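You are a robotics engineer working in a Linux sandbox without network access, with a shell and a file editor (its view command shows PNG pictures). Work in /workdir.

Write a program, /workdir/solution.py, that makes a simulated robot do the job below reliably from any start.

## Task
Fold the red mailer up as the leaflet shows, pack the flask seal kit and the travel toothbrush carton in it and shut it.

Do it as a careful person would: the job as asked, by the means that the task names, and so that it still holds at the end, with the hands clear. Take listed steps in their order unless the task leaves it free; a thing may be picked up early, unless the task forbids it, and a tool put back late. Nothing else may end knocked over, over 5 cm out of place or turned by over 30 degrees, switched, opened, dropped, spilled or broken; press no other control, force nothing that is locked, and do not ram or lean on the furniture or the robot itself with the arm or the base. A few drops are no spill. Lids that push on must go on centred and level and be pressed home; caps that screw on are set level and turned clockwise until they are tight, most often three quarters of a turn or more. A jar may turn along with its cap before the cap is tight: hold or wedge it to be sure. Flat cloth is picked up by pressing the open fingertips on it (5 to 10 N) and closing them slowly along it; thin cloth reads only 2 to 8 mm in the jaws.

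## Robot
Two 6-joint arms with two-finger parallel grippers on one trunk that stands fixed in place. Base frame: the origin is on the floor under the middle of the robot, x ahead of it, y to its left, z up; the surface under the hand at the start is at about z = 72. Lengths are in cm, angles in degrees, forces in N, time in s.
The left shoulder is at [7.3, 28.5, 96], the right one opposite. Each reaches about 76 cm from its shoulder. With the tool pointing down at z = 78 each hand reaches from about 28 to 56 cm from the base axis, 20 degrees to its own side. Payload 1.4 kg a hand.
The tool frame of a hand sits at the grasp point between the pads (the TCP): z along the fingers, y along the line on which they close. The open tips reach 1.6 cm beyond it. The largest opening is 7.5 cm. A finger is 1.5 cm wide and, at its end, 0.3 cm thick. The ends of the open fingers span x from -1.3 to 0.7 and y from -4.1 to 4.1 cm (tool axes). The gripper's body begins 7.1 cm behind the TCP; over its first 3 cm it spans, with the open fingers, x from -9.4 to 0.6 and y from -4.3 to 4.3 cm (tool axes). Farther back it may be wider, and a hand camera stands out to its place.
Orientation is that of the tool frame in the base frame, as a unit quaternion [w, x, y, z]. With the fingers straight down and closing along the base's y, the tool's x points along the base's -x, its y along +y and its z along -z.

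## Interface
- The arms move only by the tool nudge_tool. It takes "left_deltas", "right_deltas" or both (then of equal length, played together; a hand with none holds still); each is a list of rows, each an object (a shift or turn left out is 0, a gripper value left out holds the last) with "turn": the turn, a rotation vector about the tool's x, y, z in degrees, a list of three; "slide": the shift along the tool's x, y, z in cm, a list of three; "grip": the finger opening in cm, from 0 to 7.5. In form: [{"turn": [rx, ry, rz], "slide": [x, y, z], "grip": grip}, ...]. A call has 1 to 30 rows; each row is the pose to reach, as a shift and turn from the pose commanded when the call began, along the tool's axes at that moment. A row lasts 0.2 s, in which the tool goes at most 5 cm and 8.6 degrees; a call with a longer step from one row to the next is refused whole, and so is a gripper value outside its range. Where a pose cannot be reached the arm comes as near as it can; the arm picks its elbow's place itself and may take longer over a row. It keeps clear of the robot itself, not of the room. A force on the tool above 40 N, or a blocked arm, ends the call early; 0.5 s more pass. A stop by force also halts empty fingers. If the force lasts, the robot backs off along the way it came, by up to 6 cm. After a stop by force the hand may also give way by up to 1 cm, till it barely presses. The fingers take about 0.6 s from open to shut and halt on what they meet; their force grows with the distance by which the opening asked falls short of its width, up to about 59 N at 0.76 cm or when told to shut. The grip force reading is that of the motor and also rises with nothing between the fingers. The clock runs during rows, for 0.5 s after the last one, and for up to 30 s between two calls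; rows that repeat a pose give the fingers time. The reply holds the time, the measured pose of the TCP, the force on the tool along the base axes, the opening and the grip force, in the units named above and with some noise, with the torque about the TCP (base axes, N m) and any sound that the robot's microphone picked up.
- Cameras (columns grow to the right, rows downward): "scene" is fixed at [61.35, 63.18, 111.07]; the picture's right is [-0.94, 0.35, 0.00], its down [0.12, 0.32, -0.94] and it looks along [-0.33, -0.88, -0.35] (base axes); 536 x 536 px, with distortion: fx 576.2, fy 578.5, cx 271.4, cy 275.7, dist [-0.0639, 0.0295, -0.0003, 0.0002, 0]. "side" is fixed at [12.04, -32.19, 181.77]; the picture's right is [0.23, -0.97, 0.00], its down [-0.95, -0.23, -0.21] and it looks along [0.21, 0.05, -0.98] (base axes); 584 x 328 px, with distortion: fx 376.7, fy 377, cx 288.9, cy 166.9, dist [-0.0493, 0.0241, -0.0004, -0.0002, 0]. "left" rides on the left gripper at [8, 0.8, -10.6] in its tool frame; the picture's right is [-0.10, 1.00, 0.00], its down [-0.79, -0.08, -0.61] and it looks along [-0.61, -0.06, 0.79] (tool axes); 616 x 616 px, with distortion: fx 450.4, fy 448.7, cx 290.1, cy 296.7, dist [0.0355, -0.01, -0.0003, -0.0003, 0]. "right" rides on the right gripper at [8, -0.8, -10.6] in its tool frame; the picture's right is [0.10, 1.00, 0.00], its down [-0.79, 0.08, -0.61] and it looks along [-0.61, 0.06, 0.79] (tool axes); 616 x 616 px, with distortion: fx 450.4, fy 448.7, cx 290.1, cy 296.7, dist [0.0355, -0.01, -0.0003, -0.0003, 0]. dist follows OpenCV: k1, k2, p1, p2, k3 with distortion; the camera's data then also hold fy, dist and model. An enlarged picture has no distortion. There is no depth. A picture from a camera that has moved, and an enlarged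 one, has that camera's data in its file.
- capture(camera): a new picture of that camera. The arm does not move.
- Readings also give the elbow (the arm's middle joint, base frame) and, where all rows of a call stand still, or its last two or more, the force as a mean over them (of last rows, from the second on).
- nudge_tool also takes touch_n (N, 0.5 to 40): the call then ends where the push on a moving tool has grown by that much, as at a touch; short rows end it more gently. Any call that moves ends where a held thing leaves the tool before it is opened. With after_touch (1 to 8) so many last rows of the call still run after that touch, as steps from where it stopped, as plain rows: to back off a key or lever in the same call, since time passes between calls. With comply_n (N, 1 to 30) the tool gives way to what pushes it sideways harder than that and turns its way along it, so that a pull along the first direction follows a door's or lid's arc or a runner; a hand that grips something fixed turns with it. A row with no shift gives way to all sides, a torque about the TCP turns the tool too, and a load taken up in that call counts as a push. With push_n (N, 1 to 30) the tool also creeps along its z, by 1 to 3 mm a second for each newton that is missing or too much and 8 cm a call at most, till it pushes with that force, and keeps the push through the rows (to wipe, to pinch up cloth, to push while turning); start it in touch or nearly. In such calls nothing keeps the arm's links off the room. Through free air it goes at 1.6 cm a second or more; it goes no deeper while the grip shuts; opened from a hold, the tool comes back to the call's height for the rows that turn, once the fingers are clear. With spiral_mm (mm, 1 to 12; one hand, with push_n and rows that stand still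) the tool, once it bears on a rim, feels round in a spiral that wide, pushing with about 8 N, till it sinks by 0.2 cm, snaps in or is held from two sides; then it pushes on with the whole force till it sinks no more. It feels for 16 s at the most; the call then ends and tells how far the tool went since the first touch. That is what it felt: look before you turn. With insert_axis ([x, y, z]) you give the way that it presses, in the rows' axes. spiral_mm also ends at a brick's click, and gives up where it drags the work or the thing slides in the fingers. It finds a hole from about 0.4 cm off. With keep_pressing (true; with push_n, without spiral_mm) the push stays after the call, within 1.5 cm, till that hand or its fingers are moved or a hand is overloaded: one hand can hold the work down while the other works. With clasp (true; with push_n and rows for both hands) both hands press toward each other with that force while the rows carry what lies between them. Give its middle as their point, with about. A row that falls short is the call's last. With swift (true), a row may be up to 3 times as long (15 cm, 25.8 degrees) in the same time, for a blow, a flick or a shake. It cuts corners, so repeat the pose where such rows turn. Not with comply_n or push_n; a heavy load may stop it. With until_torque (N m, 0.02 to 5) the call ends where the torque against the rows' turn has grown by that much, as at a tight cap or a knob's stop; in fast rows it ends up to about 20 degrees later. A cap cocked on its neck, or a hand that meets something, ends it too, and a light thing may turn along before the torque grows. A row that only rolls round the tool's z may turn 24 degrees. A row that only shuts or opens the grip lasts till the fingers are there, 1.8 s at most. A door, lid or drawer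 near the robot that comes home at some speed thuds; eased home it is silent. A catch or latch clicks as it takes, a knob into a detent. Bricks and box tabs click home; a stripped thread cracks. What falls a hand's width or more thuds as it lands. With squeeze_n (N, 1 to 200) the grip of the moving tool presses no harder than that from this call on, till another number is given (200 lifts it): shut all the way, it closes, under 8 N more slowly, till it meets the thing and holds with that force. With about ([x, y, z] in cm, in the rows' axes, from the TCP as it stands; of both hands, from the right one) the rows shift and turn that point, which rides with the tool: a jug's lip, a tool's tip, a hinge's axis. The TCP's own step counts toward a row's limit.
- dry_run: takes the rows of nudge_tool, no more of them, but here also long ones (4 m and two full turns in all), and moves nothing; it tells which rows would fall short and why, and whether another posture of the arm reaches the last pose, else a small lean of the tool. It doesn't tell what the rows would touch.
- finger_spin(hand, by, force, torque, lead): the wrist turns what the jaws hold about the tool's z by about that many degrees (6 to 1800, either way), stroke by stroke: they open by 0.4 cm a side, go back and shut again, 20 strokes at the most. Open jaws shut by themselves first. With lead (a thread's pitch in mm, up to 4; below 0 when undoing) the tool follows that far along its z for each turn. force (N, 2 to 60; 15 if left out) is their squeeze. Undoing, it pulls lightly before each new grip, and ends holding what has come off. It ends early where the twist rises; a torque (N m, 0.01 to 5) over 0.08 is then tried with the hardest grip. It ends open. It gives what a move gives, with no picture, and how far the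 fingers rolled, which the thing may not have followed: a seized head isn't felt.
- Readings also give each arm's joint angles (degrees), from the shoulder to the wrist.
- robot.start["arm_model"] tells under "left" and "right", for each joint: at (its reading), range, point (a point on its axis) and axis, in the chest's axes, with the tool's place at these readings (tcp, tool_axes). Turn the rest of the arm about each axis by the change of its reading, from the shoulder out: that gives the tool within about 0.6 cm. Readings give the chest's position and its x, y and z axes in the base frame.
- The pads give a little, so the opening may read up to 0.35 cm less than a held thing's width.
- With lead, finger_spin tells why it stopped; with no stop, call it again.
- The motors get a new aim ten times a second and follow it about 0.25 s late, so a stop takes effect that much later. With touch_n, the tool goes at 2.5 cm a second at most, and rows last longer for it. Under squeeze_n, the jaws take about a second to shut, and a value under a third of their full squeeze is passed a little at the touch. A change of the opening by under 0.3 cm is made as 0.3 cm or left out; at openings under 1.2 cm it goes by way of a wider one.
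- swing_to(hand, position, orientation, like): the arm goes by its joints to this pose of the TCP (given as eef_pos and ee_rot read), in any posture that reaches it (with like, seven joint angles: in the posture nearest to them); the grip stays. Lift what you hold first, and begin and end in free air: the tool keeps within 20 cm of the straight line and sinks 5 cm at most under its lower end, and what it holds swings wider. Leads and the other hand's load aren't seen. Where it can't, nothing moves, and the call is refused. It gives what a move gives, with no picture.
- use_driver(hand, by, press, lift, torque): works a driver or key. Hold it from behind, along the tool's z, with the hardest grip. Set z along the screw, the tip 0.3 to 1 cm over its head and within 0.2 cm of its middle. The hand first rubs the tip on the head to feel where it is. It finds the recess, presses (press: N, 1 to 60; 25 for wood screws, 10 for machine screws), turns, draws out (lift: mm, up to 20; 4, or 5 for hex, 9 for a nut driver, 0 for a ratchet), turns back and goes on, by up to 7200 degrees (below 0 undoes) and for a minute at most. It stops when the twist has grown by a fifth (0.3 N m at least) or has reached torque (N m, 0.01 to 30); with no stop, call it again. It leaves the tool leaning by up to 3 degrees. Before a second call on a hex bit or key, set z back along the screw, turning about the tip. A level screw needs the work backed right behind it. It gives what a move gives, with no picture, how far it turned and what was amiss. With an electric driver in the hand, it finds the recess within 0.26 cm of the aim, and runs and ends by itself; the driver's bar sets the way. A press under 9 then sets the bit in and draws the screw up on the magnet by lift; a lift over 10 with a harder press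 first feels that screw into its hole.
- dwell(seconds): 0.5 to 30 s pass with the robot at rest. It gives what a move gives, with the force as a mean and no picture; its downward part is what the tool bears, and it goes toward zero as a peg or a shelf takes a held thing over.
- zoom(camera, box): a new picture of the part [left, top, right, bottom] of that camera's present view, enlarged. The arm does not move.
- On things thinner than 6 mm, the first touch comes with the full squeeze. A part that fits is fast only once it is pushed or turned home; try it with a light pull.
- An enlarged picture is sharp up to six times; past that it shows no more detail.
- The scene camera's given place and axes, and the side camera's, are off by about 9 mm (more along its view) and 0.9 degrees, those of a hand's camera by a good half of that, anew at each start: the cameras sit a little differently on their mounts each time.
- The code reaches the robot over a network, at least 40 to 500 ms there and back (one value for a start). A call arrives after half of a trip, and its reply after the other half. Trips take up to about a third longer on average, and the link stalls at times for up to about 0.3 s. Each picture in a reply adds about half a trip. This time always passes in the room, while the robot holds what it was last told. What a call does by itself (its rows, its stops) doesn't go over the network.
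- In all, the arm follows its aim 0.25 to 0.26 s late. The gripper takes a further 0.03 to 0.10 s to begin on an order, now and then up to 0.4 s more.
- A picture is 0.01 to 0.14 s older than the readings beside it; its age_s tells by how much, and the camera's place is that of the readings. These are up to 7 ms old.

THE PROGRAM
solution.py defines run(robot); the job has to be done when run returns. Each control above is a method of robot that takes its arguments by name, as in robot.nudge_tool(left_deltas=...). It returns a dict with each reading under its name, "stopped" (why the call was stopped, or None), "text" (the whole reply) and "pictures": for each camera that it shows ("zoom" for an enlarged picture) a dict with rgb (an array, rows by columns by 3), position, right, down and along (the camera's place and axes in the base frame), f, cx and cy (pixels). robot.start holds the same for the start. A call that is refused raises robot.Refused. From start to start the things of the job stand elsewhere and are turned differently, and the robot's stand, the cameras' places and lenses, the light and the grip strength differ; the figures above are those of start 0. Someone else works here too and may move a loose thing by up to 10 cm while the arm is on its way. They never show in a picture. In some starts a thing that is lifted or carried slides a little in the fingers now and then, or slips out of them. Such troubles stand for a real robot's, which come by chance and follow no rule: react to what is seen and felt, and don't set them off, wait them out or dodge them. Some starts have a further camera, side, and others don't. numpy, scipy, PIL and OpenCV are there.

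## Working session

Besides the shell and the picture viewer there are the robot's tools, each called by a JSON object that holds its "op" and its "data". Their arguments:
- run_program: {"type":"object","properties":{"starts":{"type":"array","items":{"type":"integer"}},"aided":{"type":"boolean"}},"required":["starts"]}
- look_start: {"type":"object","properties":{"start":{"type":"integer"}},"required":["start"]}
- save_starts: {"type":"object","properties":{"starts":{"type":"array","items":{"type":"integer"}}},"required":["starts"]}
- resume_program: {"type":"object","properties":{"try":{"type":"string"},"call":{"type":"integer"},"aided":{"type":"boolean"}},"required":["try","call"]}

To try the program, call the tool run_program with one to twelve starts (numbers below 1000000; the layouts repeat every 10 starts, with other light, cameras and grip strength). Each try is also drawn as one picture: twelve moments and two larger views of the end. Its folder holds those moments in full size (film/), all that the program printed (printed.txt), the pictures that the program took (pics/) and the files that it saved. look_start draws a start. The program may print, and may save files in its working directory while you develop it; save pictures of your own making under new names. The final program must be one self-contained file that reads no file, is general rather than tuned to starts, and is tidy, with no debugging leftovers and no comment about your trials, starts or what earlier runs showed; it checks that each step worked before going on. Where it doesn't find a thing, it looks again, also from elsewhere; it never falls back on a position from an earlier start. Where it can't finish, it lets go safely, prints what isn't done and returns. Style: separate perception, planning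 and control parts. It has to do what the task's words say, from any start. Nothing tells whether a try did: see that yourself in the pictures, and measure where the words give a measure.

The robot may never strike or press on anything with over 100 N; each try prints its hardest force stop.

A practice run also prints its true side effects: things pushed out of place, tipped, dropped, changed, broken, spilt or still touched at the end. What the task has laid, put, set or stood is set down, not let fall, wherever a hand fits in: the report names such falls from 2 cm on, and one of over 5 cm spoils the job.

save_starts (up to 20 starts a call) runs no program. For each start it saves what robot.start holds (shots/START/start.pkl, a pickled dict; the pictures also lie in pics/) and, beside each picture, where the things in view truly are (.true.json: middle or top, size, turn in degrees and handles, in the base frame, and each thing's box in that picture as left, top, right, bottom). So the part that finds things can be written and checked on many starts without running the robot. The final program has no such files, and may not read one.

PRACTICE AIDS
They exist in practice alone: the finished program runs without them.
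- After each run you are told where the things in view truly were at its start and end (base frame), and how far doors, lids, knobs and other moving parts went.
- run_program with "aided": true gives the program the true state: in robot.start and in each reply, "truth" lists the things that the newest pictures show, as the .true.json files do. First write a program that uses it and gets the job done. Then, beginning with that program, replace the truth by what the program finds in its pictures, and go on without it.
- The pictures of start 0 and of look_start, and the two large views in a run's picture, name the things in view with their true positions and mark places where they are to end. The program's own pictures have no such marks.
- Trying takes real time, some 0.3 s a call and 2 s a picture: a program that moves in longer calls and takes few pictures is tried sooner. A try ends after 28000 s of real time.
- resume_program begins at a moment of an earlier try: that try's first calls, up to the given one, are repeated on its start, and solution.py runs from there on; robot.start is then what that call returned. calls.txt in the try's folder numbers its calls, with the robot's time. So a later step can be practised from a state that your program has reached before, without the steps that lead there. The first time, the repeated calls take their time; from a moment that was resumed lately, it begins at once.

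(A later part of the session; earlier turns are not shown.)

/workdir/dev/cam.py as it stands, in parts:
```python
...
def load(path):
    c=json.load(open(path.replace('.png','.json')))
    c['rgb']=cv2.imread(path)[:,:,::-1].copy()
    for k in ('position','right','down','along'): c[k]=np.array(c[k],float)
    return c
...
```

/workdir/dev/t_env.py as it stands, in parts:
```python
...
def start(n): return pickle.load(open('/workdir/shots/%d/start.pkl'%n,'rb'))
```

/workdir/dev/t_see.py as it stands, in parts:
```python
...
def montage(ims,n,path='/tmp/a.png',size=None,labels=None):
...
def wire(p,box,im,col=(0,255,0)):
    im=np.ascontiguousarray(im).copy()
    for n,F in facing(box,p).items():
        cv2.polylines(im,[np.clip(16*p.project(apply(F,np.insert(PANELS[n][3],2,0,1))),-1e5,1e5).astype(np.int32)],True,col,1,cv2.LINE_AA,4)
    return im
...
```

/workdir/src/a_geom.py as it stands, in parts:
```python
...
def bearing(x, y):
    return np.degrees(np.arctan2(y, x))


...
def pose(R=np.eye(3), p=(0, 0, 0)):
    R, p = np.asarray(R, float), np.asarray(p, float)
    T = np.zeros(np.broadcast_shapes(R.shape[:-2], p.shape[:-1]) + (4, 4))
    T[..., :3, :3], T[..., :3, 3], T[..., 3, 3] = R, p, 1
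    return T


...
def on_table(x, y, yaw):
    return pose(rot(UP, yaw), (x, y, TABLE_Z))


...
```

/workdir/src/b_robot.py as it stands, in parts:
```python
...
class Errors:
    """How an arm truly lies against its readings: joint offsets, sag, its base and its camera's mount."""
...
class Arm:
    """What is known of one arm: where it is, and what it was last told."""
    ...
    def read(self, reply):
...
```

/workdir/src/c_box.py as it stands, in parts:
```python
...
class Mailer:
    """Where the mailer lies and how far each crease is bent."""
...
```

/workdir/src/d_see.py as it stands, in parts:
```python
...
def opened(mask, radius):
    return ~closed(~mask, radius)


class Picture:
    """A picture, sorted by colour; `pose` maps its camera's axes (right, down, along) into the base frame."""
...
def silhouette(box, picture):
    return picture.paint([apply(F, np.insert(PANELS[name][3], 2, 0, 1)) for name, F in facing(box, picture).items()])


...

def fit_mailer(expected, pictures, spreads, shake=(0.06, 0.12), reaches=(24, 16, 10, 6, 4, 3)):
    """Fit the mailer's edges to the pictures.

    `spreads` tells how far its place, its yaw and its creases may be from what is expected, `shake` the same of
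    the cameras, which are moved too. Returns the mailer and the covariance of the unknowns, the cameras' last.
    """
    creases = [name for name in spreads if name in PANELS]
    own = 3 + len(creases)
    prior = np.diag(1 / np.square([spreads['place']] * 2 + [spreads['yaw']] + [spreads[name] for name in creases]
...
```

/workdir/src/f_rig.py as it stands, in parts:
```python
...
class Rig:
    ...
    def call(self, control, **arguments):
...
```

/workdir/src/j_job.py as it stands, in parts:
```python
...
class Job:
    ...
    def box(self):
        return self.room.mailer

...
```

```bash
cd /workdir; cat src/j_job.py
```

```text
# ===========================================================================
# The job
# ===========================================================================

Station = namedtuple('Station', 'place slack')
SIDEWAYS = Station((43, 9, 178), (2.0, 3.0, 5.0))
FACING = Station((41, 0, -90), (1.2, 2.5, 4.0))

# Postures of the hand (lean outward, lean backward, bearing of the camera) by how far a panel is bent.
EAR_POSTURES = {
    'back': {-5: (36, -6, -180), 20: (40, 0, -168), 45: (46, 0, -156), 70: (46, -6, -153), 140: (46, -30, -153)},
    'front': {-5: (26, -28, -125), 20: (34, -30, -125), 45: (48, -24, -125), 70: (55, -16, -125), 140: (55, 5, -125)}}
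SIDE_POSTURES = {45: (50, -10, -90), 90: (35, -12, -90), 135: (15, -15, -90), 175: (0, -15, -90)}
WING_POSTURES = {0: (60, 0, -125), 30: (60, 3, -118), 60: (60, -10, -120), 120: (60, -30, -120), 150: (52, -48, -132)}


class Job:
    """The steps of the leaflet; each is looked over, and done again if need be."""

    def __init__(self, robot, rig=Rig, eyes=Lookout):
        self.room = Room()
        self.rig = rig(robot, self.room)
        self.eyes = eyes(self.rig)
        self.latched, self.packed = set(), []

    @property
    def box(self):
        return self.room.mailer

    def expect(self, **angles):
        self.room.mailer = self.box.bent(**angles)

    def until(self, done, action, tries=3, **doubts):
        """Do something, then look, until it is done; `doubts` name the creases that it may leave anywhere."""
        reason = 'it would not stay'
        for attempt in range(tries):
            if done():
                return
            try:
                action(attempt)
            except Trouble as trouble:
                reason = str(trouble)
                back_off(self.rig)
            self.eyes.mailer(**doubts)
        if not done():
            raise Trouble(reason)

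    def steps(self):
        return [('finding the things', self.eyes.survey), ('making room', self.make_room),
                ('raising the front and back walls', self.raise_walls), ('folding the ears in', self.fold_ears),
                ('rolling the side walls over', self.roll_sides), ('packing', self.pack),
                ('bending the wings and the tuck flap', self.bend_lid), ('shutting the lid', self.shut)]

    # --- carrying the two articles ---

    def _pick_up(self, article, item, goals):
        """Returns the arm that has the item and the pose for it at the goal; None if the item was not there."""
        rig, room = self.rig, self.room
        del room.items[article]
        width = item.size[1]
        _, arm, grasp, goal = plan_carry(room, rig.arms, item.pose, item_grasps(item), goals(item), width + 1.2)
        room.items[article] = item
        T, arm.point = item.pose @ grasp, TIP
        rig.park(rig.other(arm))
        rig.go(arm, shifted(T, (item.size[2] + 2.2) * UP), min(FULL_OPEN, width + 3))
        lead = rig.settle(arm, shifted(T, (item.size[2] + 0.5) * UP), 0.2, 2)
        if not self.eyes.still_there(arm, article):
            rig.move(arm, shifted(arm.aim, 3 * UP))
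            return None
        rig.move(arm, shifted(T, lead), hold=1, speed=6)
        rig.move(arm, Step(arm.aim, 0.0), hold=6, squeeze_n=12)
        if abs(arm.opening - width) > 0.6:
            back_off(rig)
            return None
        del room.items[article]
        held = inv(item.pose) @ arm.pose
        arm.load = apply(inv(held), np.outer(np.linspace(-1, 1, 5), (item.size[0] / 2 - 1.2, 0, 0)))
        return arm, goal @ held, Item(goal, item.size)

    def _carry(self, article, item, goals, height):
        """Take an item to one of its goals, coming down on it from that height; returns it as it was set down."""
        rig = self.rig
        taken = self._pick_up(article, item, goals)
        if taken is None:
            return None
        arm, T, item = taken
        width = arm.opening
        rig.move(arm, shifted(arm.aim, 2.5 * UP), speed=8)
        rig.go(arm, shifted(T, (height + 1.5) * UP), speed=12)
        lead = rig.settle(arm, shifted(T, height * UP), 0.2, 2)
        kept = arm.opening > width - 0.6
        if kept:
            rig.move(arm, shifted(T, lead - 0.1 * UP), hold=1, speed=5)
        rig.move(arm, Step(arm.aim, width + 1.1), hold=2, squeeze_n=200)
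        arm.load = NO_LOAD
        rig.move(arm, shifted(T, (height + 3) * UP))
        return item if kept else None

    def make_room(self):
        for article in (KIT, CARTON):
            for _ in range(4):
                item = self.eyes.item(article)
                if is_aside(item, self.box):
                    break
                item = self._carry(article, item, lambda item: parking_places(self.room, item), 0.7)
                if item:
                    self.room.items[article] = item
                    break
        self.eyes.mailer()

    # --- moving the mailer ---

    def _at(self, station):
        x, y, yaw = station.place
        return (np.abs([self.box.x - x, self.box.y - y, wrap(self.box.yaw - yaw)]) < station.slack).all()

    def _drag(self, _):
        rig = self.rig
        way, strokes = plan_drag(self.room, rig.arms, SIDEWAYS.place)

        def outside(arm, box, T, out, up):
            return shifted(T, out * box.pose[:3, :3] @ strokes[arm][0].outward + up * UP)

        for arm in rig.arms:
            rig.park(arm)
        for arm, (_, poses) in strokes.items():
            arm.point = TIP
            rig.go(arm, outside(arm, way[0], poses[0], 1.5, 3), 0.0)
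        rig.play({arm: [outside(arm, way[0], poses[0], 1.5, 0.5),
                        Step(outside(arm, way[0], poses[0], 1.5, 0), None, -1.5 * UP)]
                  for arm, (_, poses) in strokes.items()}, hold=1, speed=6)
        paths = {}
        for arm, (_, poses) in strokes.items():
            points = apply(poses, TIP)
            ahead = unit(np.gradient(points, axis=0) * (1, 1, 0) + 1e-6)
            ahead[0] = 0
            across = unit(apply(strokes[rig.other(arm)][1], TIP) - points)
            paths[arm] = [Step(T, None, push) for T, push in zip(poses, 2 * across + 1.5 * ahead - UP)]
        rig.play(paths, speed=6, hold=2)
        self.room.mailer = way[-1]
        rig.play({arm: [shifted(arm.aim, (apply(arm.aim, TIP) - apply(arm.pose, TIP)) * (1, 1, 0))]
                  for arm in strokes}, speed=4, hold=2)
        rig.play({arm: [Step(outside(arm, way[-1], arm.pose, 1.1, 0), None, (0, 0, 0)),
                        outside(arm, way[-1], arm.pose, 1.6, 4)] for arm in strokes})

    def _turn(self, _):
        rig = self.rig
        arm, grasp, poses = plan_turn(self.room, rig.arms, FACING.place)
        rig.park(rig.other(arm))
        grip_card(rig, arm, poses[0] @ grasp, 14)
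        held = inv(poses[0]) @ arm.aim
        rig.move(arm, *shifted(poses @ held, 0.4 * UP), speed=8, turn=24)
        rig.settle(arm, poses[-1] @ held, 0.2, 1)
        self.room.mailer = self.box.at(*poses[-1][:2, 3], bearing(*poses[-1][:2, 0]))
        release_card(rig, arm)

    def face_robot(self):
        self.until(lambda: self._at(FACING), self._turn, 4)

    # --- leaflet 2: front and back walls ---

    def _loosen(self, attempt):
        """Give both creases enough of a set for a fingertip to get under the front wall and under the lid."""
        rig, worker, holder = self.rig, self.rig.left, self.rig.right
        flank = Flank(self.box, 1)
        front = Crease(flank, (2.7, -5.15), (0, -1), 0)
        hold_down(rig, holder, flank, (10, 30, 0), (0, 8.5, CARD))
        pry(rig, worker, Crease(flank, (0, 5.15), (0, -1), 0), 15.8, 44 + 6 * attempt)
        self.expect(base=10, back=10)
        scoop(rig, worker, front, 6.3, 0.2)
        let_go(rig, holder)
        hold_down(rig, holder, flank, (10, 35, 0), (2.7, 1.0, CARD))
        self.expect(front=25)
        sweep(rig, worker, front, 15, 58, 5.2, (50, 45))
        let_go(rig, holder)

    def _raise_back(self, attempt):
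        rig, worker, holder = self.rig, self.rig.right, self.rig.left

        def back():
            return Crease(Flank(self.box, 1), (0, 5.15), (0, 1), 0)

        worker.point = TIP
        rig.go(worker, back().rest(55, 26, 2), 0.0)
        hold_down(rig, holder, Flank(self.box, 1), (0, -52, 0), (0, 0, CARD))
        self.expect(base=0)
        self.eyes.glance()
        crease = back()
        lead = rig.settle(worker, crease.rest(55, 23, 0.5), 0.2, 1)
        rig.move(worker, *[shifted(crease.rest(55, r, w), lead) for r, w in ((21.5, 0.4), (19, 0.7))], speed=5, hold=1)
        way = ((15, 19), (30, 18.5), (43, 18), (55, 17), (63, 15), (68, 13), (72, 9), (72, 6.3))
        rig.move(worker, *[Step(crease.behind(55, a, r), None, 25 / r * crease.radial(a + 90)) for a, r in way], speed=8)
        self.expect(back=83, back_earL=-6, back_earR=-6)
        sweep(rig, worker, crease, 72, 143, 6.0, (58, 43), 25)
        let_go(rig, holder, 5)

    def _raise_front(self, attempt):
        rig, worker, holder = self.rig, self.rig.left, self.rig.right

        def front():
            return Crease(Flank(self.box, 1), (2.7, -5.15), (0, -1), 0)

        rig.go(worker, front().rest(50, 10, 3), 0.0)
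        hold_down(rig, holder, Flank(self.box, 1), (35, -6, 0), (5, 2.6, CARD))
        self.eyes.glance()
        scoop(rig, worker, front(), 6.3, 0.4)
        self.expect(front=81)
        sweep(rig, worker, front(), 15, 143, 5.2, (50, 45), 25)
        let_go(rig, holder, 5)

    def raise_walls(self):
        def bent(name):
            return self.box.angles[name]

        self.until(lambda: self._at(SIDEWAYS), self._drag, 5)
        self.until(lambda: bent('back') > 4 and bent('front') > 12, self._loosen, base=8, back=8, front=12)
        self.until(lambda: bent('back') > 70, self._raise_back, base=2, back=10, back_earL=6, back_earR=6)
        self.until(lambda: bent('front') > 70, self._raise_front, front=10, front_earL=4, front_earR=4)

    # --- leaflet 3: ears ---

    def _fold_ear(self, side, wall, attempt):
        rig, worker, holder = self.rig, self.rig.on_side(side), self.rig.on_side(-side)
        rig.park(worker)
        hold_down(rig, holder, Flank(self.box, -side), (25, -25, -90), (3, 0.2 if wall == 'back' else -1.7, CARD))
        box = self.eyes.glance()
        flank = Flank(box, side)
        ear = wall + '_ear' + flank.letter
        start = min(box.angles[ear] - 5 * attempt, 60)

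        def at(angle, force, off):
            leaning = np.interp(angle, (95, 140), (86, 66)) if force else box.angles[wall]
            leaning = np.interp(angle - start, (0, 15), (box.angles[wall], leaning))
            return pushing(box.bent(**{ear: angle, wall: leaning}), ear, (12.7 * side, 9.3 if wall == 'back' else -9.3),
                           flank.axes(*between(angle, EAR_POSTURES[wall])), force, off)

        fold_in(rig, worker, flank, at, start, 146 if wall == 'back' else 137, 2.4)
        self.expect(**{ear: 83, wall: 65})
        let_go(rig, holder, 6)

    def fold_ears(self):
        for side, letter in ((1, 'R'), (-1, 'L')):
            for wall in ('back', 'front'):
                ear = wall + '_ear' + letter
                self.face_robot()
                self.until(lambda: self.box.angles[ear] > 65, partial(self._fold_ear, side, wall), **{ear: 12, wall: 10})

    # --- leaflet 4 and 5: side walls ---

    def _hold_front(self, holder):
        """Grip the front wall; returns a function for the holder's step that leans the wall and presses it down."""
        box = self.box
        grip_card(self.rig, holder, box.pose @ wall_grasp(box, -4.6 * holder.side, -35 * holder.side,
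                                                          90 + 90 * holder.side), 30)
        held = inv(box.frames()['front']) @ holder.aim
        return lambda lean, force: Step(box.bent(front=lean).frames()['front'] @ held, None, -force * UP)

    def _push_back_wall(self, arm, top):
        """Bring the back wall forward by a wing of the lid; returns the steps that let it go again."""
        box, flank = self.box, Flank(self.box, -arm.side)

        def at(angle, force=0.0, off=0.0):
            return pushing(box.bent(back=angle), 'wing' + flank.letter, (11.5 * flank.side, 16.8),
                           flank.axes(60, -15, -160), force, off)

        start, arm.point = box.angles['back'] - 2, TIP
        self.rig.go(arm, shifted(at(start, 0, 1.2).pose, flank.vector(4, 0, 1)), 0.0)
        self.rig.move(arm, at(start, 0, 1.2), *[at(a, 1) for a in np.linspace(start, top, 4)], speed=7, hold=2)
        return at(77), shifted(at(77).pose, flank.vector(5, 0, 1))

    def _roll_side(self, side, attempt):
        rig, worker, holder = self.rig, self.rig.on_side(side), self.rig.on_side(-side)
        first, clicks = not self.latched, rig.clicks
        rig.park(worker)
        holding = self._hold_front(holder)
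        rig.move(holder, holding(self.box.angles['front'], 6), holding(86, 12), speed=5, hold=2)
        if first:
            self.expect(front=86)
            rig.move(worker, *self._push_back_wall(worker, 94))
            self.expect(back=84)

        flank, worker.point = Flank(self.box, side), TIP
        outer, top, inner = (name + flank.letter for name in ('outer', 'top', 'inner'))
        crease = Crease(flank, (9.84, -2.4), (1, 0), -90, -10)
        rig.go(worker, crease.rest(50, 15.5, 2), 0.0)
        lead = rig.settle(worker, crease.rest(50, 14.8, 0.5), 0.2, 1)
        tipped = shifted(turn_about(flank.point(-23, 0, 0), flank.vector(0, -side, 0), 3), 0.6 * UP)
        rig.move(holder, holding(84, 0), tipped @ holding(82, 0).pose, speed=5, hold=2)
        rig.move(worker, *[shifted(crease.rest(50, r, 0.3), lead) for r in (13.5, 10.6)], speed=5, hold=1)
        rig.move(holder, holding(84, 3), holding(87, 12), speed=5, hold=2)
        self.expect(**{outer: 5, top: 3, inner: 3})
        box = self.eyes.glance(**{outer: 4})
        flank = Flank(box, side)

        def rolling(angle):
            beyond = max(angle - 90, 0)
            bent = box.bent(**{outer: min(angle, 90), top: 0.6 * beyond, inner: 0.4 * beyond})
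            R, opening = flank.axes(*between(angle, SIDE_POSTURES)), np.interp(angle, (125, 170), (0, 7.4))
            step = pushing(bent, inner, (20.4 * side, -2.4), R, np.interp(angle, (80, 100), (1.5, 3.3)), 0, opening,
                           pad_point(R, opening, flank.vector(-1, 0, 0)))
            return step._replace(push=step.push + np.interp(angle, (90, 130), (0, 1.5)) * side * bent.frames()[inner][:3, 0])

        def over(height, opening, force, u=9.5):
            return Step(flank.tip((0, -15, -90), (u, -2.4, height)), opening, -force * UP)

        rig.move(worker, *map(rolling, np.linspace(15, 175, 17)), speed=6, hold=2)
        rig.move(worker, over(5, 7.4, 3, 9.65), over(3.5, 6, 3, 9.65), over(2, 3.6, 3, 9.65), speed=5, hold=2)
        rig.move(worker, over(2.2, 0, -1), hold=8, squeeze_n=30)
        self.expect(**{outer: 90, top: 92, inner: 87})
        if first:
            release_card(rig, holder)
            self.expect(back=80)
            leave = self._push_back_wall(holder, 90)
        rig.move(worker, over(3, worker.opening + 0.5, 0), hold=3, squeeze_n=200)
        rig.move(worker, over(3, 0, 0), hold=8, squeeze_n=17)
        for height, force in ((2.5, 16), (2, 22), (1.5, 28)):
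            rig.move(worker, over(height, None, force), speed=3, hold=2)
        rig.move(worker, over(1.5, 3.0, 0), hold=3, squeeze_n=200)

        T = flank.tip((0, -15, -90), (9.4, -1.5, 6.7))
        rig.move(worker, over(8.5, None, 0), Step(shifted(T, 1.5 * UP), 0), hold=3)
        lead = rig.settle(worker, shifted(T, 0.7 * UP), 0.1, 2)
        for force in (10, 18):
            rig.move(worker, Step(shifted(T, lead), None, -force * UP), hold=2)
        let_go(rig, worker, 2)
        if first:
            rig.move(holder, *leave)
        else:
            release_card(rig, holder)
        self.expect(front=88, back=88, **{'front_ear' + flank.letter: 89, 'back_ear' + flank.letter: 89})
        if rig.clicks > clicks:
            self.latched.add(side)

    def roll_sides(self):
        for side, letter in ((-1, 'L'), (1, 'R')):
            self.face_robot()
            self.until(lambda: side in self.latched, partial(self._roll_side, side), 1,
                       **{'outer' + letter: 3, 'front': 4, 'back': 4})

    # --- packing ---

    def _put_in(self, article, yaws, _):
        floor = CARD + sum(item.size[2] for item in self.packed)

        def goals(item):
            return [self.box.pose @ pose(rot(UP, yaw), (0, v, floor + item.size[2] / 2))
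                    for v in (0.1, -0.4) for yaw in yaws]

        item = self._carry(article, self.eyes.item(article), goals, 7.3 - floor)
        if item:
            self.packed.append(item)

    def pack(self):
        for count, (article, yaws) in enumerate(((KIT, (90, -90)), (CARTON, (0, 180)))):
            self.face_robot()
            self.until(lambda: len(self.packed) > count, partial(self._put_in, article, yaws), 5)

    # --- leaflet 6: wings and tuck flap ---

    def _fold_wing(self, side, attempt):
        rig, worker, holder = self.rig, self.rig.on_side(side), self.rig.on_side(-side)
        rig.park(worker)
        rig.move(holder, self._hold_front(holder)(self.box.angles['front'], 12), hold=1)
        box, flank = self.box, Flank(self.box, side)
        wing = 'wing' + flank.letter

        def at(angle, force, off):
            return pushing(box.bent(**{wing: angle, 'lid': box.angles['lid'] + 5 * cosd(angle) * (force > 0)}), wing,
                           (12.5 * side, 16.8), flank.axes(*between(angle, WING_POSTURES)), force, off)

        fold_in(rig, worker, flank, at, max(box.angles[wing] - 10, 0), 148 + 6 * attempt, 3.4)
        self.expect(**{wing: 88})
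        release_card(rig, holder)

    def _bend_flap(self, attempt):
        rig, worker, holder = self.rig, self.rig.left, self.rig.right
        rig.park(worker)
        rig.move(holder, self._hold_front(holder)(self.box.angles['front'], 12), hold=1)
        box = self.box
        grip_card(rig, worker, box.pose @ face_grasp(box, 'flap', (-3.5, 23.6), -45, 180), 40)
        held = inv(box.frames()['flap']) @ worker.aim

        def at(angle):
            return box.bent(flap=angle, lid=box.angles['lid'] - 4).frames()['flap'] @ held

        rig.move(worker, *map(at, np.linspace(box.angles['flap'], 76, 7)[1:]), speed=6, hold=3)
        rig.wait(5)
        rig.move(worker, *map(at, (65, 55, 45)), speed=6)
        self.expect(flap=41)
        release_card(rig, worker)
        release_card(rig, holder)

    def bend_lid(self):
        for side, wing in ((1, 'wingR'), (-1, 'wingL')):
            self.face_robot()
            self.until(lambda: self.box.angles[wing] > 80, partial(self._fold_wing, side), lid=3, **{wing: 10})
        self.face_robot()
        self.until(lambda: self.box.angles['flap'] > 28, self._bend_flap, lid=3, flap=12)

    # --- leaflet 7: lid ---

    def _close(self, attempt):
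        rig, worker, holder = self.rig, self.rig.left, self.rig.right
        rig.park(worker)
        hold_down(rig, holder, Flank(self.box, 1), (35, -10, -90), (9.6, 0.5, 6.55))
        box, worker.point = self.box, TIP
        flank, lid, flap = Flank(box, -1), box.angles['lid'], box.angles['flap']

        def axes(pitch):
            return rot(flank.vector(-1, 0, 0), pitch) @ flank.axes(22, 0, 0)

        def tucking(angle, force, off=0.0):
            R = axes(lid + np.interp(angle, (40, 116), (15, 0)))
            return pushing(box.bent(flap=angle), 'flap', (-2, 25.3), R, force, off, 5.0,
                           pad_point(R, 5.0, flank.vector(0, -1, 0)))

        def lowering(angle):
            bent = box.bent(flap=116, lid=angle)
            frames = bent.frames()
            return Step(astride(bent, axes(angle - 8), 3.8, -2), 3.8,
                        5.5 * frames['flap'][:3, 2] + 2.9 * frames['lid'][:3, 2])

        def pressing(angle, pitch, force=3.0, off=0.0):
            R = axes(pitch)
            return pushing(box.bent(lid=angle), 'lid', (-2, 19.3), R, force, off, 3.8,
                           pad_point(R, 3.8, flank.vector(0, 1, 0)))

        rig.go(worker, tucking(flap - 5, 0, 3.5).pose, 5.0)
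        rig.settle(worker, tucking(flap - 5, 0, 0.8).pose, 0.15, 1)
        rig.move(worker, *[tucking(a, 4) for a in np.linspace(flap, 112, 7)], speed=5, hold=2)
        lead = rig.track(worker, map(lowering, np.linspace(lid + 8, 63, 8)), speed=5)
        rig.track(worker, [pressing(*p) for p in ((64, 47), (66, 38), (70, 28), (75, 20), (82, 12), (89, 8))],
                  0.7 * lead, speed=4)
        rig.move(worker, pressing(90, 8, 14), hold=2)
        rig.wait(5)
        rig.move(worker, pressing(90, 8, 0), pressing(90, 8, 0, 6))
        self.expect(lid=91, flap=88, wingL=89, wingR=89)
        let_go(rig, holder, 3)

    def shut(self):
        self.face_robot()
        self.until(lambda: self.box.angles['lid'] > 85, self._close, lid=15, flap=15)
        for arm in self.rig.arms:
            self.rig.park(arm)


def run(robot):
    job = Job(robot)
    steps = job.steps()
    for i, (_, step) in enumerate(steps):
        try:
            step()
        except Trouble as trouble:
            back_off(job.rig)
            print('Stopped because %s. Not done: %s.' % (trouble, ', '.join(name for name, _ in steps[i:])))
            return
    print('The mailer is folded, packed and shut.')
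```

```bash
cd /workdir; dev/mk "RESUME=None; LAST=9; VERBOSE=()"
```

```text
(no output)
```

{"op": "run_program", "data": {"starts": [4], "aided": true}}

```text
start 4: the program ran to its end; ended at 624 s after 237 calls; force stops 0; side effects: none; picture: runs/062_start4/film.png
truly, at the start (base frame, cm): red mailer middle [45.6, 6.1, 72.1], turned -102.0 degrees; flask seal kit middle [56.2, 40.2, 72.9], turned -168.0 degrees; red mailer inside top [46.0, 6.0, 72.3], turned -102.0 degrees; travel toothbrush carton middle [52.6, -21.5, 72.9], turned -156.0 degrees; red mailer right inner wall middle [41.3, -13.3, 72.1], turned to -0.0 degrees (shut 90.0, open 0.0); red mailer right wall top middle [42.0, -10.0, 72.1], turned to -0.0 degrees (shut 90.0, open 0.0); red mailer left inner wall middle [49.9, 25.5, 72.1], turned to -0.0 degrees (shut 90.0, open 0.0)
truly, at the end (base frame, cm): red mailer middle [40.4, 0.4, 72.1], turned -90.0 degrees; flask seal kit middle [41.5, 42.4, 72.9], turned 180.0 degrees; red mailer inside top [40.8, 0.4, 72.3], turned -90.0 degrees; travel toothbrush carton middle [41.9, -41.3, 72.9], turned -180.0 degrees; red mailer left front ear middle [34.2, 12.1, 75.0], turned to -1.1 degrees (shut 90.0, open 0.0); red mailer right front ear middle [34.4, -11.4, 75.0], turned to -1.1 degrees (shut 90.0, open 0.0); red mailer right back ear middle [45.1, -9.4, 75.9], turned to 81.0 degrees (shut 90.0, open 0.0); red mailer left outer wall middle [40.3, 13.4, 72.2], turned to 0.0 degrees (shut 90.0, open 0.0); red mailer left wall top middle [40.3, 16.9, 72.2], turned to -0.0 degrees (shut 90.0, open 0.0); red mailer left lid wing middle [51.0, 11.5, 82.0], turned to 0.0 degrees (shut 90.0, open 0.0);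 red mailer right outer wall middle [40.5, -12.6, 72.2], turned to 0.3 degrees (shut 90.0, open 0.0); red mailer right wall top middle [40.5, -16.1, 72.2], turned to -0.0 degrees (shut 90.0, open 0.0); red mailer right lid wing middle [51.1, -10.5, 82.0], turned to 0.1 degrees (shut 90.0, open 0.0); red mailer front wall middle [34.3, 0.4, 75.1], turned to 71.9 degrees (shut 90.0, open 0.0); red mailer left inner wall middle [40.3, 20.3, 72.2], turned to -0.0 degrees (shut 90.0, open 0.0); red mailer right inner wall middle [40.5, -19.5, 72.2], turned to -0.0 degrees (shut 90.0, open 0.0)
truly, parts that move: red mailer right inner wall turns from 90 (shut) to 0 (open) degrees: -0 at the start, -0 to -0 on the way, -0 at the end; red mailer right wall top turns from 90 (shut) to 0 (open) degrees: -0 at the start, -0 to -0 on the way, -0 at the end; red mailer left inner wall turns from 90 (shut) to 0 (open) degrees: -0 at the start, -0 to -0 on the way, -0 at the end; red mailer right outer wall turns from 90 (shut) to 0 (open) degrees: -0 at the start, -0 to 2 on the way, 0.3 at the end; red mailer right front ear turns from 90 (shut) to 0 (open) degrees: -0 at the start, -4 to -0 on the way, -1.1 at the end; red mailer right back ear turns from 90 (shut) to 0 (open) degrees: 0 at the start, -7 to 137 on the way, 81 at the end; red mailer right lid wing turns from 90 (shut) to 0 (open) degrees: 0 at the start, 0 to 0.1 on the way, 0.1 at the end; red mailer left front ear turns from 90 (shut) to 0 (open) degrees: -0 at the start, -4 to -0 on the way, -1.1 at the end
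```

```bash
cd /workdir; dev/lg
```

```text
sightings 19 misses [0.4, 1.1, 0.6, 0.9, 0.8, 0.6, 0.7, 0.4, 0.9, 1.4, 0.6, 0.7, 0.5, 0.3, 0.9, 0.5, 0.6, 0.9, 1.0]
blank 46.24 5.59 -102.74 true [45.6, 6.1, 72.1] -102.0
cal left [0.12, -1.18, 0.49, -5.55, -1.01, 0.65, 0.25, -0.2, 1.2, -0.03, 0.56, 0.22, 0.0, 0.11, 0.01, 0.51, 0.34, 0.0, 0.17, -0.72, -0.07, -1.42, 0.04, 0.06]
cal right [-0.49, -0.06, -0.06, 2.16, -0.64, -2.28, -0.26, 0.13, 0.38, -0.24, 0.08, 0.02, -0.0, 0.03, 0.11, 0.39, 0.16, -0.0, -0.11, -0.66, -0.31, 1.42, -0.04, -0.27]
#55 green [56.9, 39.73] err [-0.37, 0.18] 1 [7.5, 5.2, 1.8]
#72 purple [53.1, -22.14] err [0.23, -0.04] 3 [12.5, 3.2, 1.8]
#89 _run_code box 46.2 5.6 -103 err(-0.01 -0.02 -0.1) mis0.0 
== _drag [] 0 call 89 t 206.4
#103 _run_code box 44.9 8.9 -175 err(0.03 -0.04 0.6) mis0.0 
== _drag [] 1 call 103 t 255.6
#115 _run_code box 43.4 8.7 178 err(-0.05 -0.05 0.6) mis0.0 
== _loosen [] 0 call 115 t 288.4
#140 _run_code box 43.4 8.7 178 err(-0.03 -0.10 0.5) tilt9 mis0.0 front=24/24 back=9/9
== _raise_back [] 0 call 140 t 343.9
#146 _raise_back box 43.4 9.2 177 err(0.03 -0.45 -0.7) mis0.0 
>> 151 _raise_back the left forearm leant on something, up to 9 N
>> 152 _raise_back the left forearm leant on something, up to 8 N
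>> 153 _raise_back the left forearm leant on something, up to 9 N
#159 _run_code box 43.4 8.8 178 err(-0.04 -0.09 0.5) mis0.0 back=80/80 beR=-4/-1 beL=-2/-1
== _raise_front [] 0 call 159 t 411.7
#167 _raise_front box 44.0 8.0 178 err(-0.64 0.68 0.7) mis8.4 
#181 _run_code box 43.3 8.7 178 err(0.14 0.07 0.7) mis0.0 front=72/81 feR=-2/-1 feL=-1/-1
== _turn [] 0 call 181 t 485.8
#197 _run_code box 41.6 1.9 -105 err(-0.02 0.00 0.3) mis0.5 
== _turn [] 1 call 197 t 524.8
#211 _run_code box 40.8 0.0 -90 err(0.03 -0.05 1.0) mis1.6 
== _fold_ear [1, 'back'] 0 call 211 t 556.6
#220 _fold_ear box 40.8 -0.3 -90 err(0.31 -0.02 0.4) mis22.4 
#233 _run_code box 40.9 -0.1 -90 err(0.06 -0.02 0.8) mis11.6 back=60/61 beR=79/81
#237 _run_code box 40.9 -0.1 -90 err(0.06 -0.04 0.9) mis25.9 beR=79/81
FAILED folding the ears in the mailer does not look as it should fold_ears:1764 until:2053 until:1562 mailer:1414
```

```bash
cd /workdir; ls runs/062_start4; ls runs/062_start4/pics | tr '\n' ' ' | tail -c 900; cat dev/t_see.py dev/t_chk.py dev/t_env.py dev/v.py; sed -n '1,12p;215,240p' runs/062_start4/calls.txt | cut -c1-150
```

```text
calls.txt
film
film.png
log.txt
looks.pkl
pics
printed.txt
solution.py
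start.pkl
states.pkl
g 068_right.json 068_right.png 072_right.json 072_right.png 075_left.json 075_left.png 082_left.json 082_left.png 095_right.json 095_right.png 100_right.json 100_right.png 113_left.json 113_left.png 116_right.json 116_right.png 131_left.json 131_left.png 133_right.json 133_right.png 145_left.json 145_left.png 147_right.json 147_right.png 173_left.json 173_left.png 175_right.json 175_right.png 181_left.json 181_left.png 182_right.json 182_right.png 195_left.json 195_left.png 197_right.json 197_right.png 205_left.json 205_left.png 206_right.json 206_right.png 219_left.json 219_left.png 222_right.json 222_right.png 237_left.json 237_left.png 240_right.json 240_right.png 252_left.json 252_left.png 255_right.json 255_right.png 263_left.json 263_left.png 264_right.json 264_right.png 276_left.json 276_left.png 278_right.json 278_right.png 280_left.json 280_left.png 283_right.json 283_right.png exec(open('/workdir/dev/t_env.py').read())
def montage(ims,n,path='/tmp/a.png',size=None,labels=None):
    h=max(i.shape[0] for i in ims); w=max(i.shape[1] for i in ims)
    if size: w,h=size
    out=[]
    for k,i in enumerate(ims):
        s=min(w/i.shape[1],h/i.shape[0]); i=cv2.resize(i,None,fx=s,fy=s,interpolation=cv2.INTER_AREA if s<1 else cv2.INTER_CUBIC)
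        o=np.zeros((h,w,3),np.uint8); o[:i.shape[0],:i.shape[1]]=i[:h,:w]
        cv2.putText(o,str(labels[k] if labels else k),(4,18),0,.6,(255,255,0),2); out.append(o)
    while len(out)%n: out.append(out[0]*0)
    cv2.imwrite(path,np.vstack([np.hstack(out[i:i+n]) for i in range(0,len(out),n)])[:,:,::-1])
def classes(p,rgb):
    im=rgb.copy(); im[p.hidden]=im[p.hidden]//2+np.uint8([0,0,70]); im[p.red]=(255,0,0); im[p.light]=im[p.light]//2+127; im[p.hues['green']]=(0,255,0); im[p.hues['purple']]=(255,0,255); return im
def wire(p,box,im,col=(0,255,0)):
    im=np.ascontiguousarray(im).copy()
    for n,F in facing(box,p).items():
        cv2.polylines(im,[np.clip(16*p.project(apply(F,np.insert(PANELS[n][3],2,0,1))),-1e5,1e5).astype(np.int32)],True,col,1,cv2.LINE_AA,4)
    return im
def truth0(n):
    return {t['name']:t for f in glob.glob(f'/workdir/shots/{n}/pics/*.true.json') for t in (lambda j: j if isinstance(j,list) else j['things'])(json.load(open(f)))}
exec(open('/workdir/dev/t_env.py').read())
st=start(4); L,R=Arm('left',st),Arm('right',st); room=Room()
def chk(tag,arm,T,op,box,other=None,skip=1.2,n=4):
    room.mailer=box
    C=arm.balls(T,op); G={k:(g-BALL_RADII) for k,g in room.gaps(C).items()}
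    far=BALL_DEPTH<1.6-skip
    s=sorted((G[k][far].min(),k,int(np.flatnonzero(far)[G[k][far].argmin()])) for k in G)[:n]
    tips=sorted((G[k][~far].min(),k) for k in G)[:2]
    def part(i): return 'f%.0f'%(1.6-BALL_DEPTH[i]) if i<FINGERS else ('cam' if FINGERS+20<=i<FINGERS+26 else 'palm' if i<FINGERS+20 else 'arm')
    q=arm.errors.readings(T)
    print('%-10s m%4.0f q%s | %s | tip %s %s'%(tag,arm.margin(T),np.round(q).astype(int),' '.join('%s:%.1f(%s)'%(k,g,part(i)) for g,k,i in s),' '.join('%s:%.1f'%(k,g) for g,k in tips),'' if other is None else '| arms %.1f'%arms_gap(C,other[0].balls(other[1],other[2]))))
import itertools
def best(tag,arm,f,keys,op=0,other=None,lus=range(-20,61,10),lvs=range(-50,21,10),cams=range(-180,180,15),n=4,skip=2.0,rest=False):
    P=list(itertools.product(lus,lvs,cams)); Rs=np.array([f.axes(*p) for p in P]); cl=np.full(len(P),9.); mg=np.full(len(P),99.); ag=np.full(len(P),99.)
    for place,box in keys:
        room.mailer=box
        T=pose(Rs,f.point(*place)-Rs@TIP); C=arm.balls(T,op)
        g=(np.min(list(room.gaps(C).values()),0)-BALL_RADII)[:,BALL_DEPTH<1.6-skip].min(1)
        cl=np.minimum(cl,g); mg=np.minimum(mg,arm.margin(T))
        if other: ag=np.minimum(ag,arms_gap(C,other[0].balls(other[1],other[2])))
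    s=np.minimum(np.minimum(cl,mg/20),ag/4)+0.001*mg
    print(tag,' | '.join('%s c%.1f m%.0f a%.1f'%(P[i],cl[i],mg[i],ag[i]) for i in np.argsort(-s)[:n]))
# offline environment: all of src, plus a start
import sys,os,glob,json,pickle,time
for _f in sorted(glob.glob('/workdir/src/[a-g]_*.py')): exec(compile(open(_f).read(),_f,'exec'))
np.set_printoptions(suppress=True,linewidth=220,precision=2)
def start(n): return pickle.load(open('/workdir/shots/%d/start.pkl'%n,'rb'))
exec(open('/workdir/dev/tools.py').read())
# v.py run cols size idx...
n=int(sys.argv[1]); cols=int(sys.argv[2]); sz=int(sys.argv[3])
fs=[f for f in sorted(glob.glob(rundir(n)+'/pics/*.png')) if not os.path.basename(f).startswith('000')]
idx=eval('np.r_[%s]'%sys.argv[4]) if len(sys.argv)>4 else range(len(fs))
idx=[i for i in idx if i<len(fs)]
ims=[np.clip(255*(cv2.imread(fs[i])[:,:,::-1]/255.)**0.75,0,255).astype(np.uint8) for i in idx]
h=int(sz*min(i.shape[0]/i.shape[1] for i in ims))
montage(ims,cols,size=(sz,min(h,sz)),labels=['%d:%s'%(i,os.path.basename(fs[i])[:-4]) for i in idx]); print(len(fs),'pictures')
1 4.6 s nudge_tool
2 5.3 s swing_to
3 10.2 s nudge_tool
4 10.9 s swing_to
5 11.0 s capture
6 13.7 s nudge_tool
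7 13.8 s capture
8 17.8 s nudge_tool
9 17.8 s capture
10 24.2 s nudge_tool
11 24.2 s capture
12 29.8 s nudge_tool
215 569.7 s nudge_tool
216 570.6 s nudge_tool
217 571.6 s nudge_tool
218 574.0 s nudge_tool
219 574.0 s capture
220 574.1 s capture
221 581.3 s nudge_tool
222 582.3 s nudge_tool
223 583.6 s nudge_tool
224 584.6 s nudge_tool
225 589.2 s nudge_tool
226 597.8 s dwell
227 599.5 s nudge_tool
228 600.5 s nudge_tool
229 603.5 s nudge_tool
230 609.4 s nudge_tool
231 609.5 s capture
232 612.5 s nudge_tool
233 612.5 s capture
234 619.4 s nudge_tool
235 619.5 s capture
236 624.3 s nudge_tool
237 624.4 s capture
```

```bash
cd /workdir; cat dev/tools.py; cat runs/062_start4/pics/283_right.json; python3 -c "
import pickle;s=pickle.load(open('runs/062_start4/start.pkl','rb'));print({k:(v if k!='rgb' else v.shape) for k,v in s['pictures']['left'].items()})"
```

```text
import sys,os,glob,json,pickle
_d='/workdir/dev/'
exec(open(_d+'lib_geom.py').read()); exec(open(_d+'lib_box.py').read())
np.set_printoptions(suppress=True,linewidth=200,precision=2)
def loadpic(path):
    c=json.load(open(path.replace('.png','.json'))); c['rgb']=cv2.imread(path)[:,:,::-1].copy(); return Picture(c)
def rundir(n): return glob.glob('/workdir/runs/%03d_*'%n)[0]
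def shots(n):
    d=rundir(n); S=pickle.load(open(glob.glob(d+'/**/shots.pkl',recursive=True)[0],'rb'))
    fs=[f for f in sorted(glob.glob(d+'/pics/*.png')) if not os.path.basename(f).startswith('000')]
    fs=fs[-len(S):]
    for s,f in zip(S,fs): s['file']=f
    return S
def draw(pic,B,angles,im=None,col=(0,255,0)):
    im=pic.rgb.copy() if im is None else im
    F=panel_frames(angles)
    for n,(p,_,_,o) in PANELS.items():
        o=np.array(o); P=[]
        for a,b in zip(o,np.roll(o,-1,0)): P+=[a+(b-a)*t for t in np.linspace(0,1,6)]
        P=np.c_[P,np.full(len(P),CARD)]
        px=pic.project(apply(B@F[n],P))
        cv2.polylines(im,[np.clip(px*16,-1e6,1e6).astype(np.int32)],True,col,1,cv2.LINE_AA,4)
    return im
def montage(ims,n,path='/tmp/a.png',size=None,labels=None):
    h=max(i.shape[0] for i in ims); w=max(i.shape[1] for i in ims)
    if size: w,h=size
    out=[]
    for k,i in enumerate(ims):
        s=min(w/i.shape[1],h/i.shape[0]); i=cv2.resize(i,None,fx=s,fy=s,interpolation=cv2.INTER_AREA if s<1 else cv2.INTER_CUBIC)
        o=np.zeros((h,w,3),np.uint8); o[:i.shape[0],:i.shape[1]]=i[:h,:w]
        cv2.putText(o,str(labels[k] if labels else k),(4,18),0,.6,(255,255,0),2); out.append(o)
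    while len(out)%n: out.append(out[0]*0)
    cv2.imwrite(path,np.vstack([np.hstack(out[i:i+n]) for i in range(0,len(out),n)])[:,:,::-1])
{"position": [22.34, -17.75, 99.75], "right": [0.3134, 0.5953, 0.7399], "down": [0.5711, -0.7407, 0.354], "along": [0.7587, 0.3116, -0.572], "f": 450.4, "cx": 290.1, "cy": 296.7, "fy": 448.7, "dist": [0.0355, -0.01, -0.0003, -0.0003, 0], "model": "radial", "age_s": 0.031}{'position': array([ 20.96,  57.15, 105.  ]), 'right': array([0.0908, 0.9958, 0.0122]), 'down': array([ 0.7987, -0.0802,  0.5963]), 'along': array([ 0.5948, -0.0443, -0.8026]), 'f': 450.4, 'cx': 290.1, 'cy': 296.7, 'fy': 448.7, 'dist': array([ 0.0355, -0.01  , -0.0003, -0.0003,  0.    ]), 'model': 'radial', 'age_s': 0.033, 'rgb': (616, 616, 3)}
```

```bash
cd /workdir; cat > dev/t_look.py <<'EOF'
# replay of looks: L = looks(run); pics, expected, truebox = L.load(i)
exec(open('/workdir/dev/t_see.py').read())
NAMES = {'front wall':'front','back wall':'back','lid':'lid','tuck flap':'flap'}
for _s,_l in (('left','L'),('right','R')):
    for _a,_b in (('front ear','front_ear'),('back ear','back_ear'),('outer wall','outer'),('wall top','top'),('inner wall','inner'),('lid wing','wing')): NAMES[_s+' '+_a]=_b+_l
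def short(n): return n.replace('front_ear','fe').replace('back_ear','be').replace('outer','o').replace('inner','i').replace('top','t').replace('wing','w')
def rundir(n): return glob.glob('/workdir/runs/%03d_*'%n)[0]
class Run:
    def __init__(s,n):
        s.n=n; s.d=rundir(n); s.start=pickle.load(open(s.d+'/start.pkl','rb'))
        s.looks=pickle.load(open(s.d+'/looks.pkl','rb')) if os.path.exists(s.d+'/looks.pkl') else []
        caps=[int(l.split()[0]) for l in open(s.d+'/calls.txt') if l.split()[-1] in('capture','zoom')]
        fs=[f for f in sorted(glob.glob(s.d+'/pics/*.png'),key=lambda f:int(os.path.basename(f).split('_')[0])) if not os.path.basename(f).startswith('000')]
        s.files=dict(zip(caps[::-1],fs[::-1])); s.arms=[Arm('left',s.start),Arm('right',s.start)]
    def data(s,n):
        f=s.files[n]; c=json.load(open(f[:-4]+'.json')); c['rgb']=cv2.imread(f)[:,:,::-1].copy(); return c
    def picture(s,r):
        for a,(name,v,P,o) in zip(s.arms,r['arms']): a.errors=Errors(a.kin,v); a.pose=P; a.opening=o
        d=s.data(r['n']); p=Picture(d,s.arms,r['camera']); p.rgb=d['rgb']; p.truth=r['truth']; p.n=r['n']; return p
    def index(s,n): return next(i for i,l in enumerate(s.looks) if l['pictures'][-1]['n']>=n)
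    def load(s,i):
        l=s.looks[i]; pics=[s.picture(r) for r in l['pictures']]; seen={}
        for p in pics: seen.update(p.truth)
        ang={NAMES.get(n[11:],n):t['now'] for n,t in seen.items() if 'now' in t and n.startswith('red mailer')}
        e=Mailer(*l['expected']); t=seen.get('red mailer'); tb=None
        if t:
            P=l['gauge']@on_table(*t['centre'][:2],t['yaw']); tb=Mailer(P[0,3],P[1,3],bearing(P[0,0],P[1,0]),{**e.angles,**ang}); tb.known=ang
        return pics,e,l['doubts'],Mailer(*l['got']),tb
def bright(rgb): return np.clip(255*(rgb/255.)**0.75,0,255).astype(np.uint8)
def misfit_image(p,box):
    model,scale=silhouette(box,p),p.scale(box.pose[:3,3])
    _,labels=cv2.connectedComponents(opened(p.red,1).astype(np.uint8)); att=np.isin(labels,labels[model&(labels>0)])
    bad=opened(att&~model|model&p.light,0.3*scale)
    im=bright(p.rgb); im[p.hidden]=im[p.hidden]//2+np.uint8([0,0,90]); im[bad]=(255,255,0); return wire(p,box,im)
EOF
cat > dev/vl.py <<'EOF'
exec(open('/workdir/dev/t_look.py').read())
# vl.py run size call...
r=Run(int(sys.argv[1])); ims=[];lab=[]
for n in sys.argv[3:]:
    pics,e,d,got,tb=r.load(r.index(int(n)))
    ims+=[misfit_image(p,got) for p in pics]; lab+=[p.n for p in pics]
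sz=int(sys.argv[2]); montage(ims,min(len(ims),max(2,1600//sz)),size=(sz,sz),labels=lab)
EOF
python3 dev/vl.py 62 400 167 181 220 233 237 211
```

```text
(no output)
```

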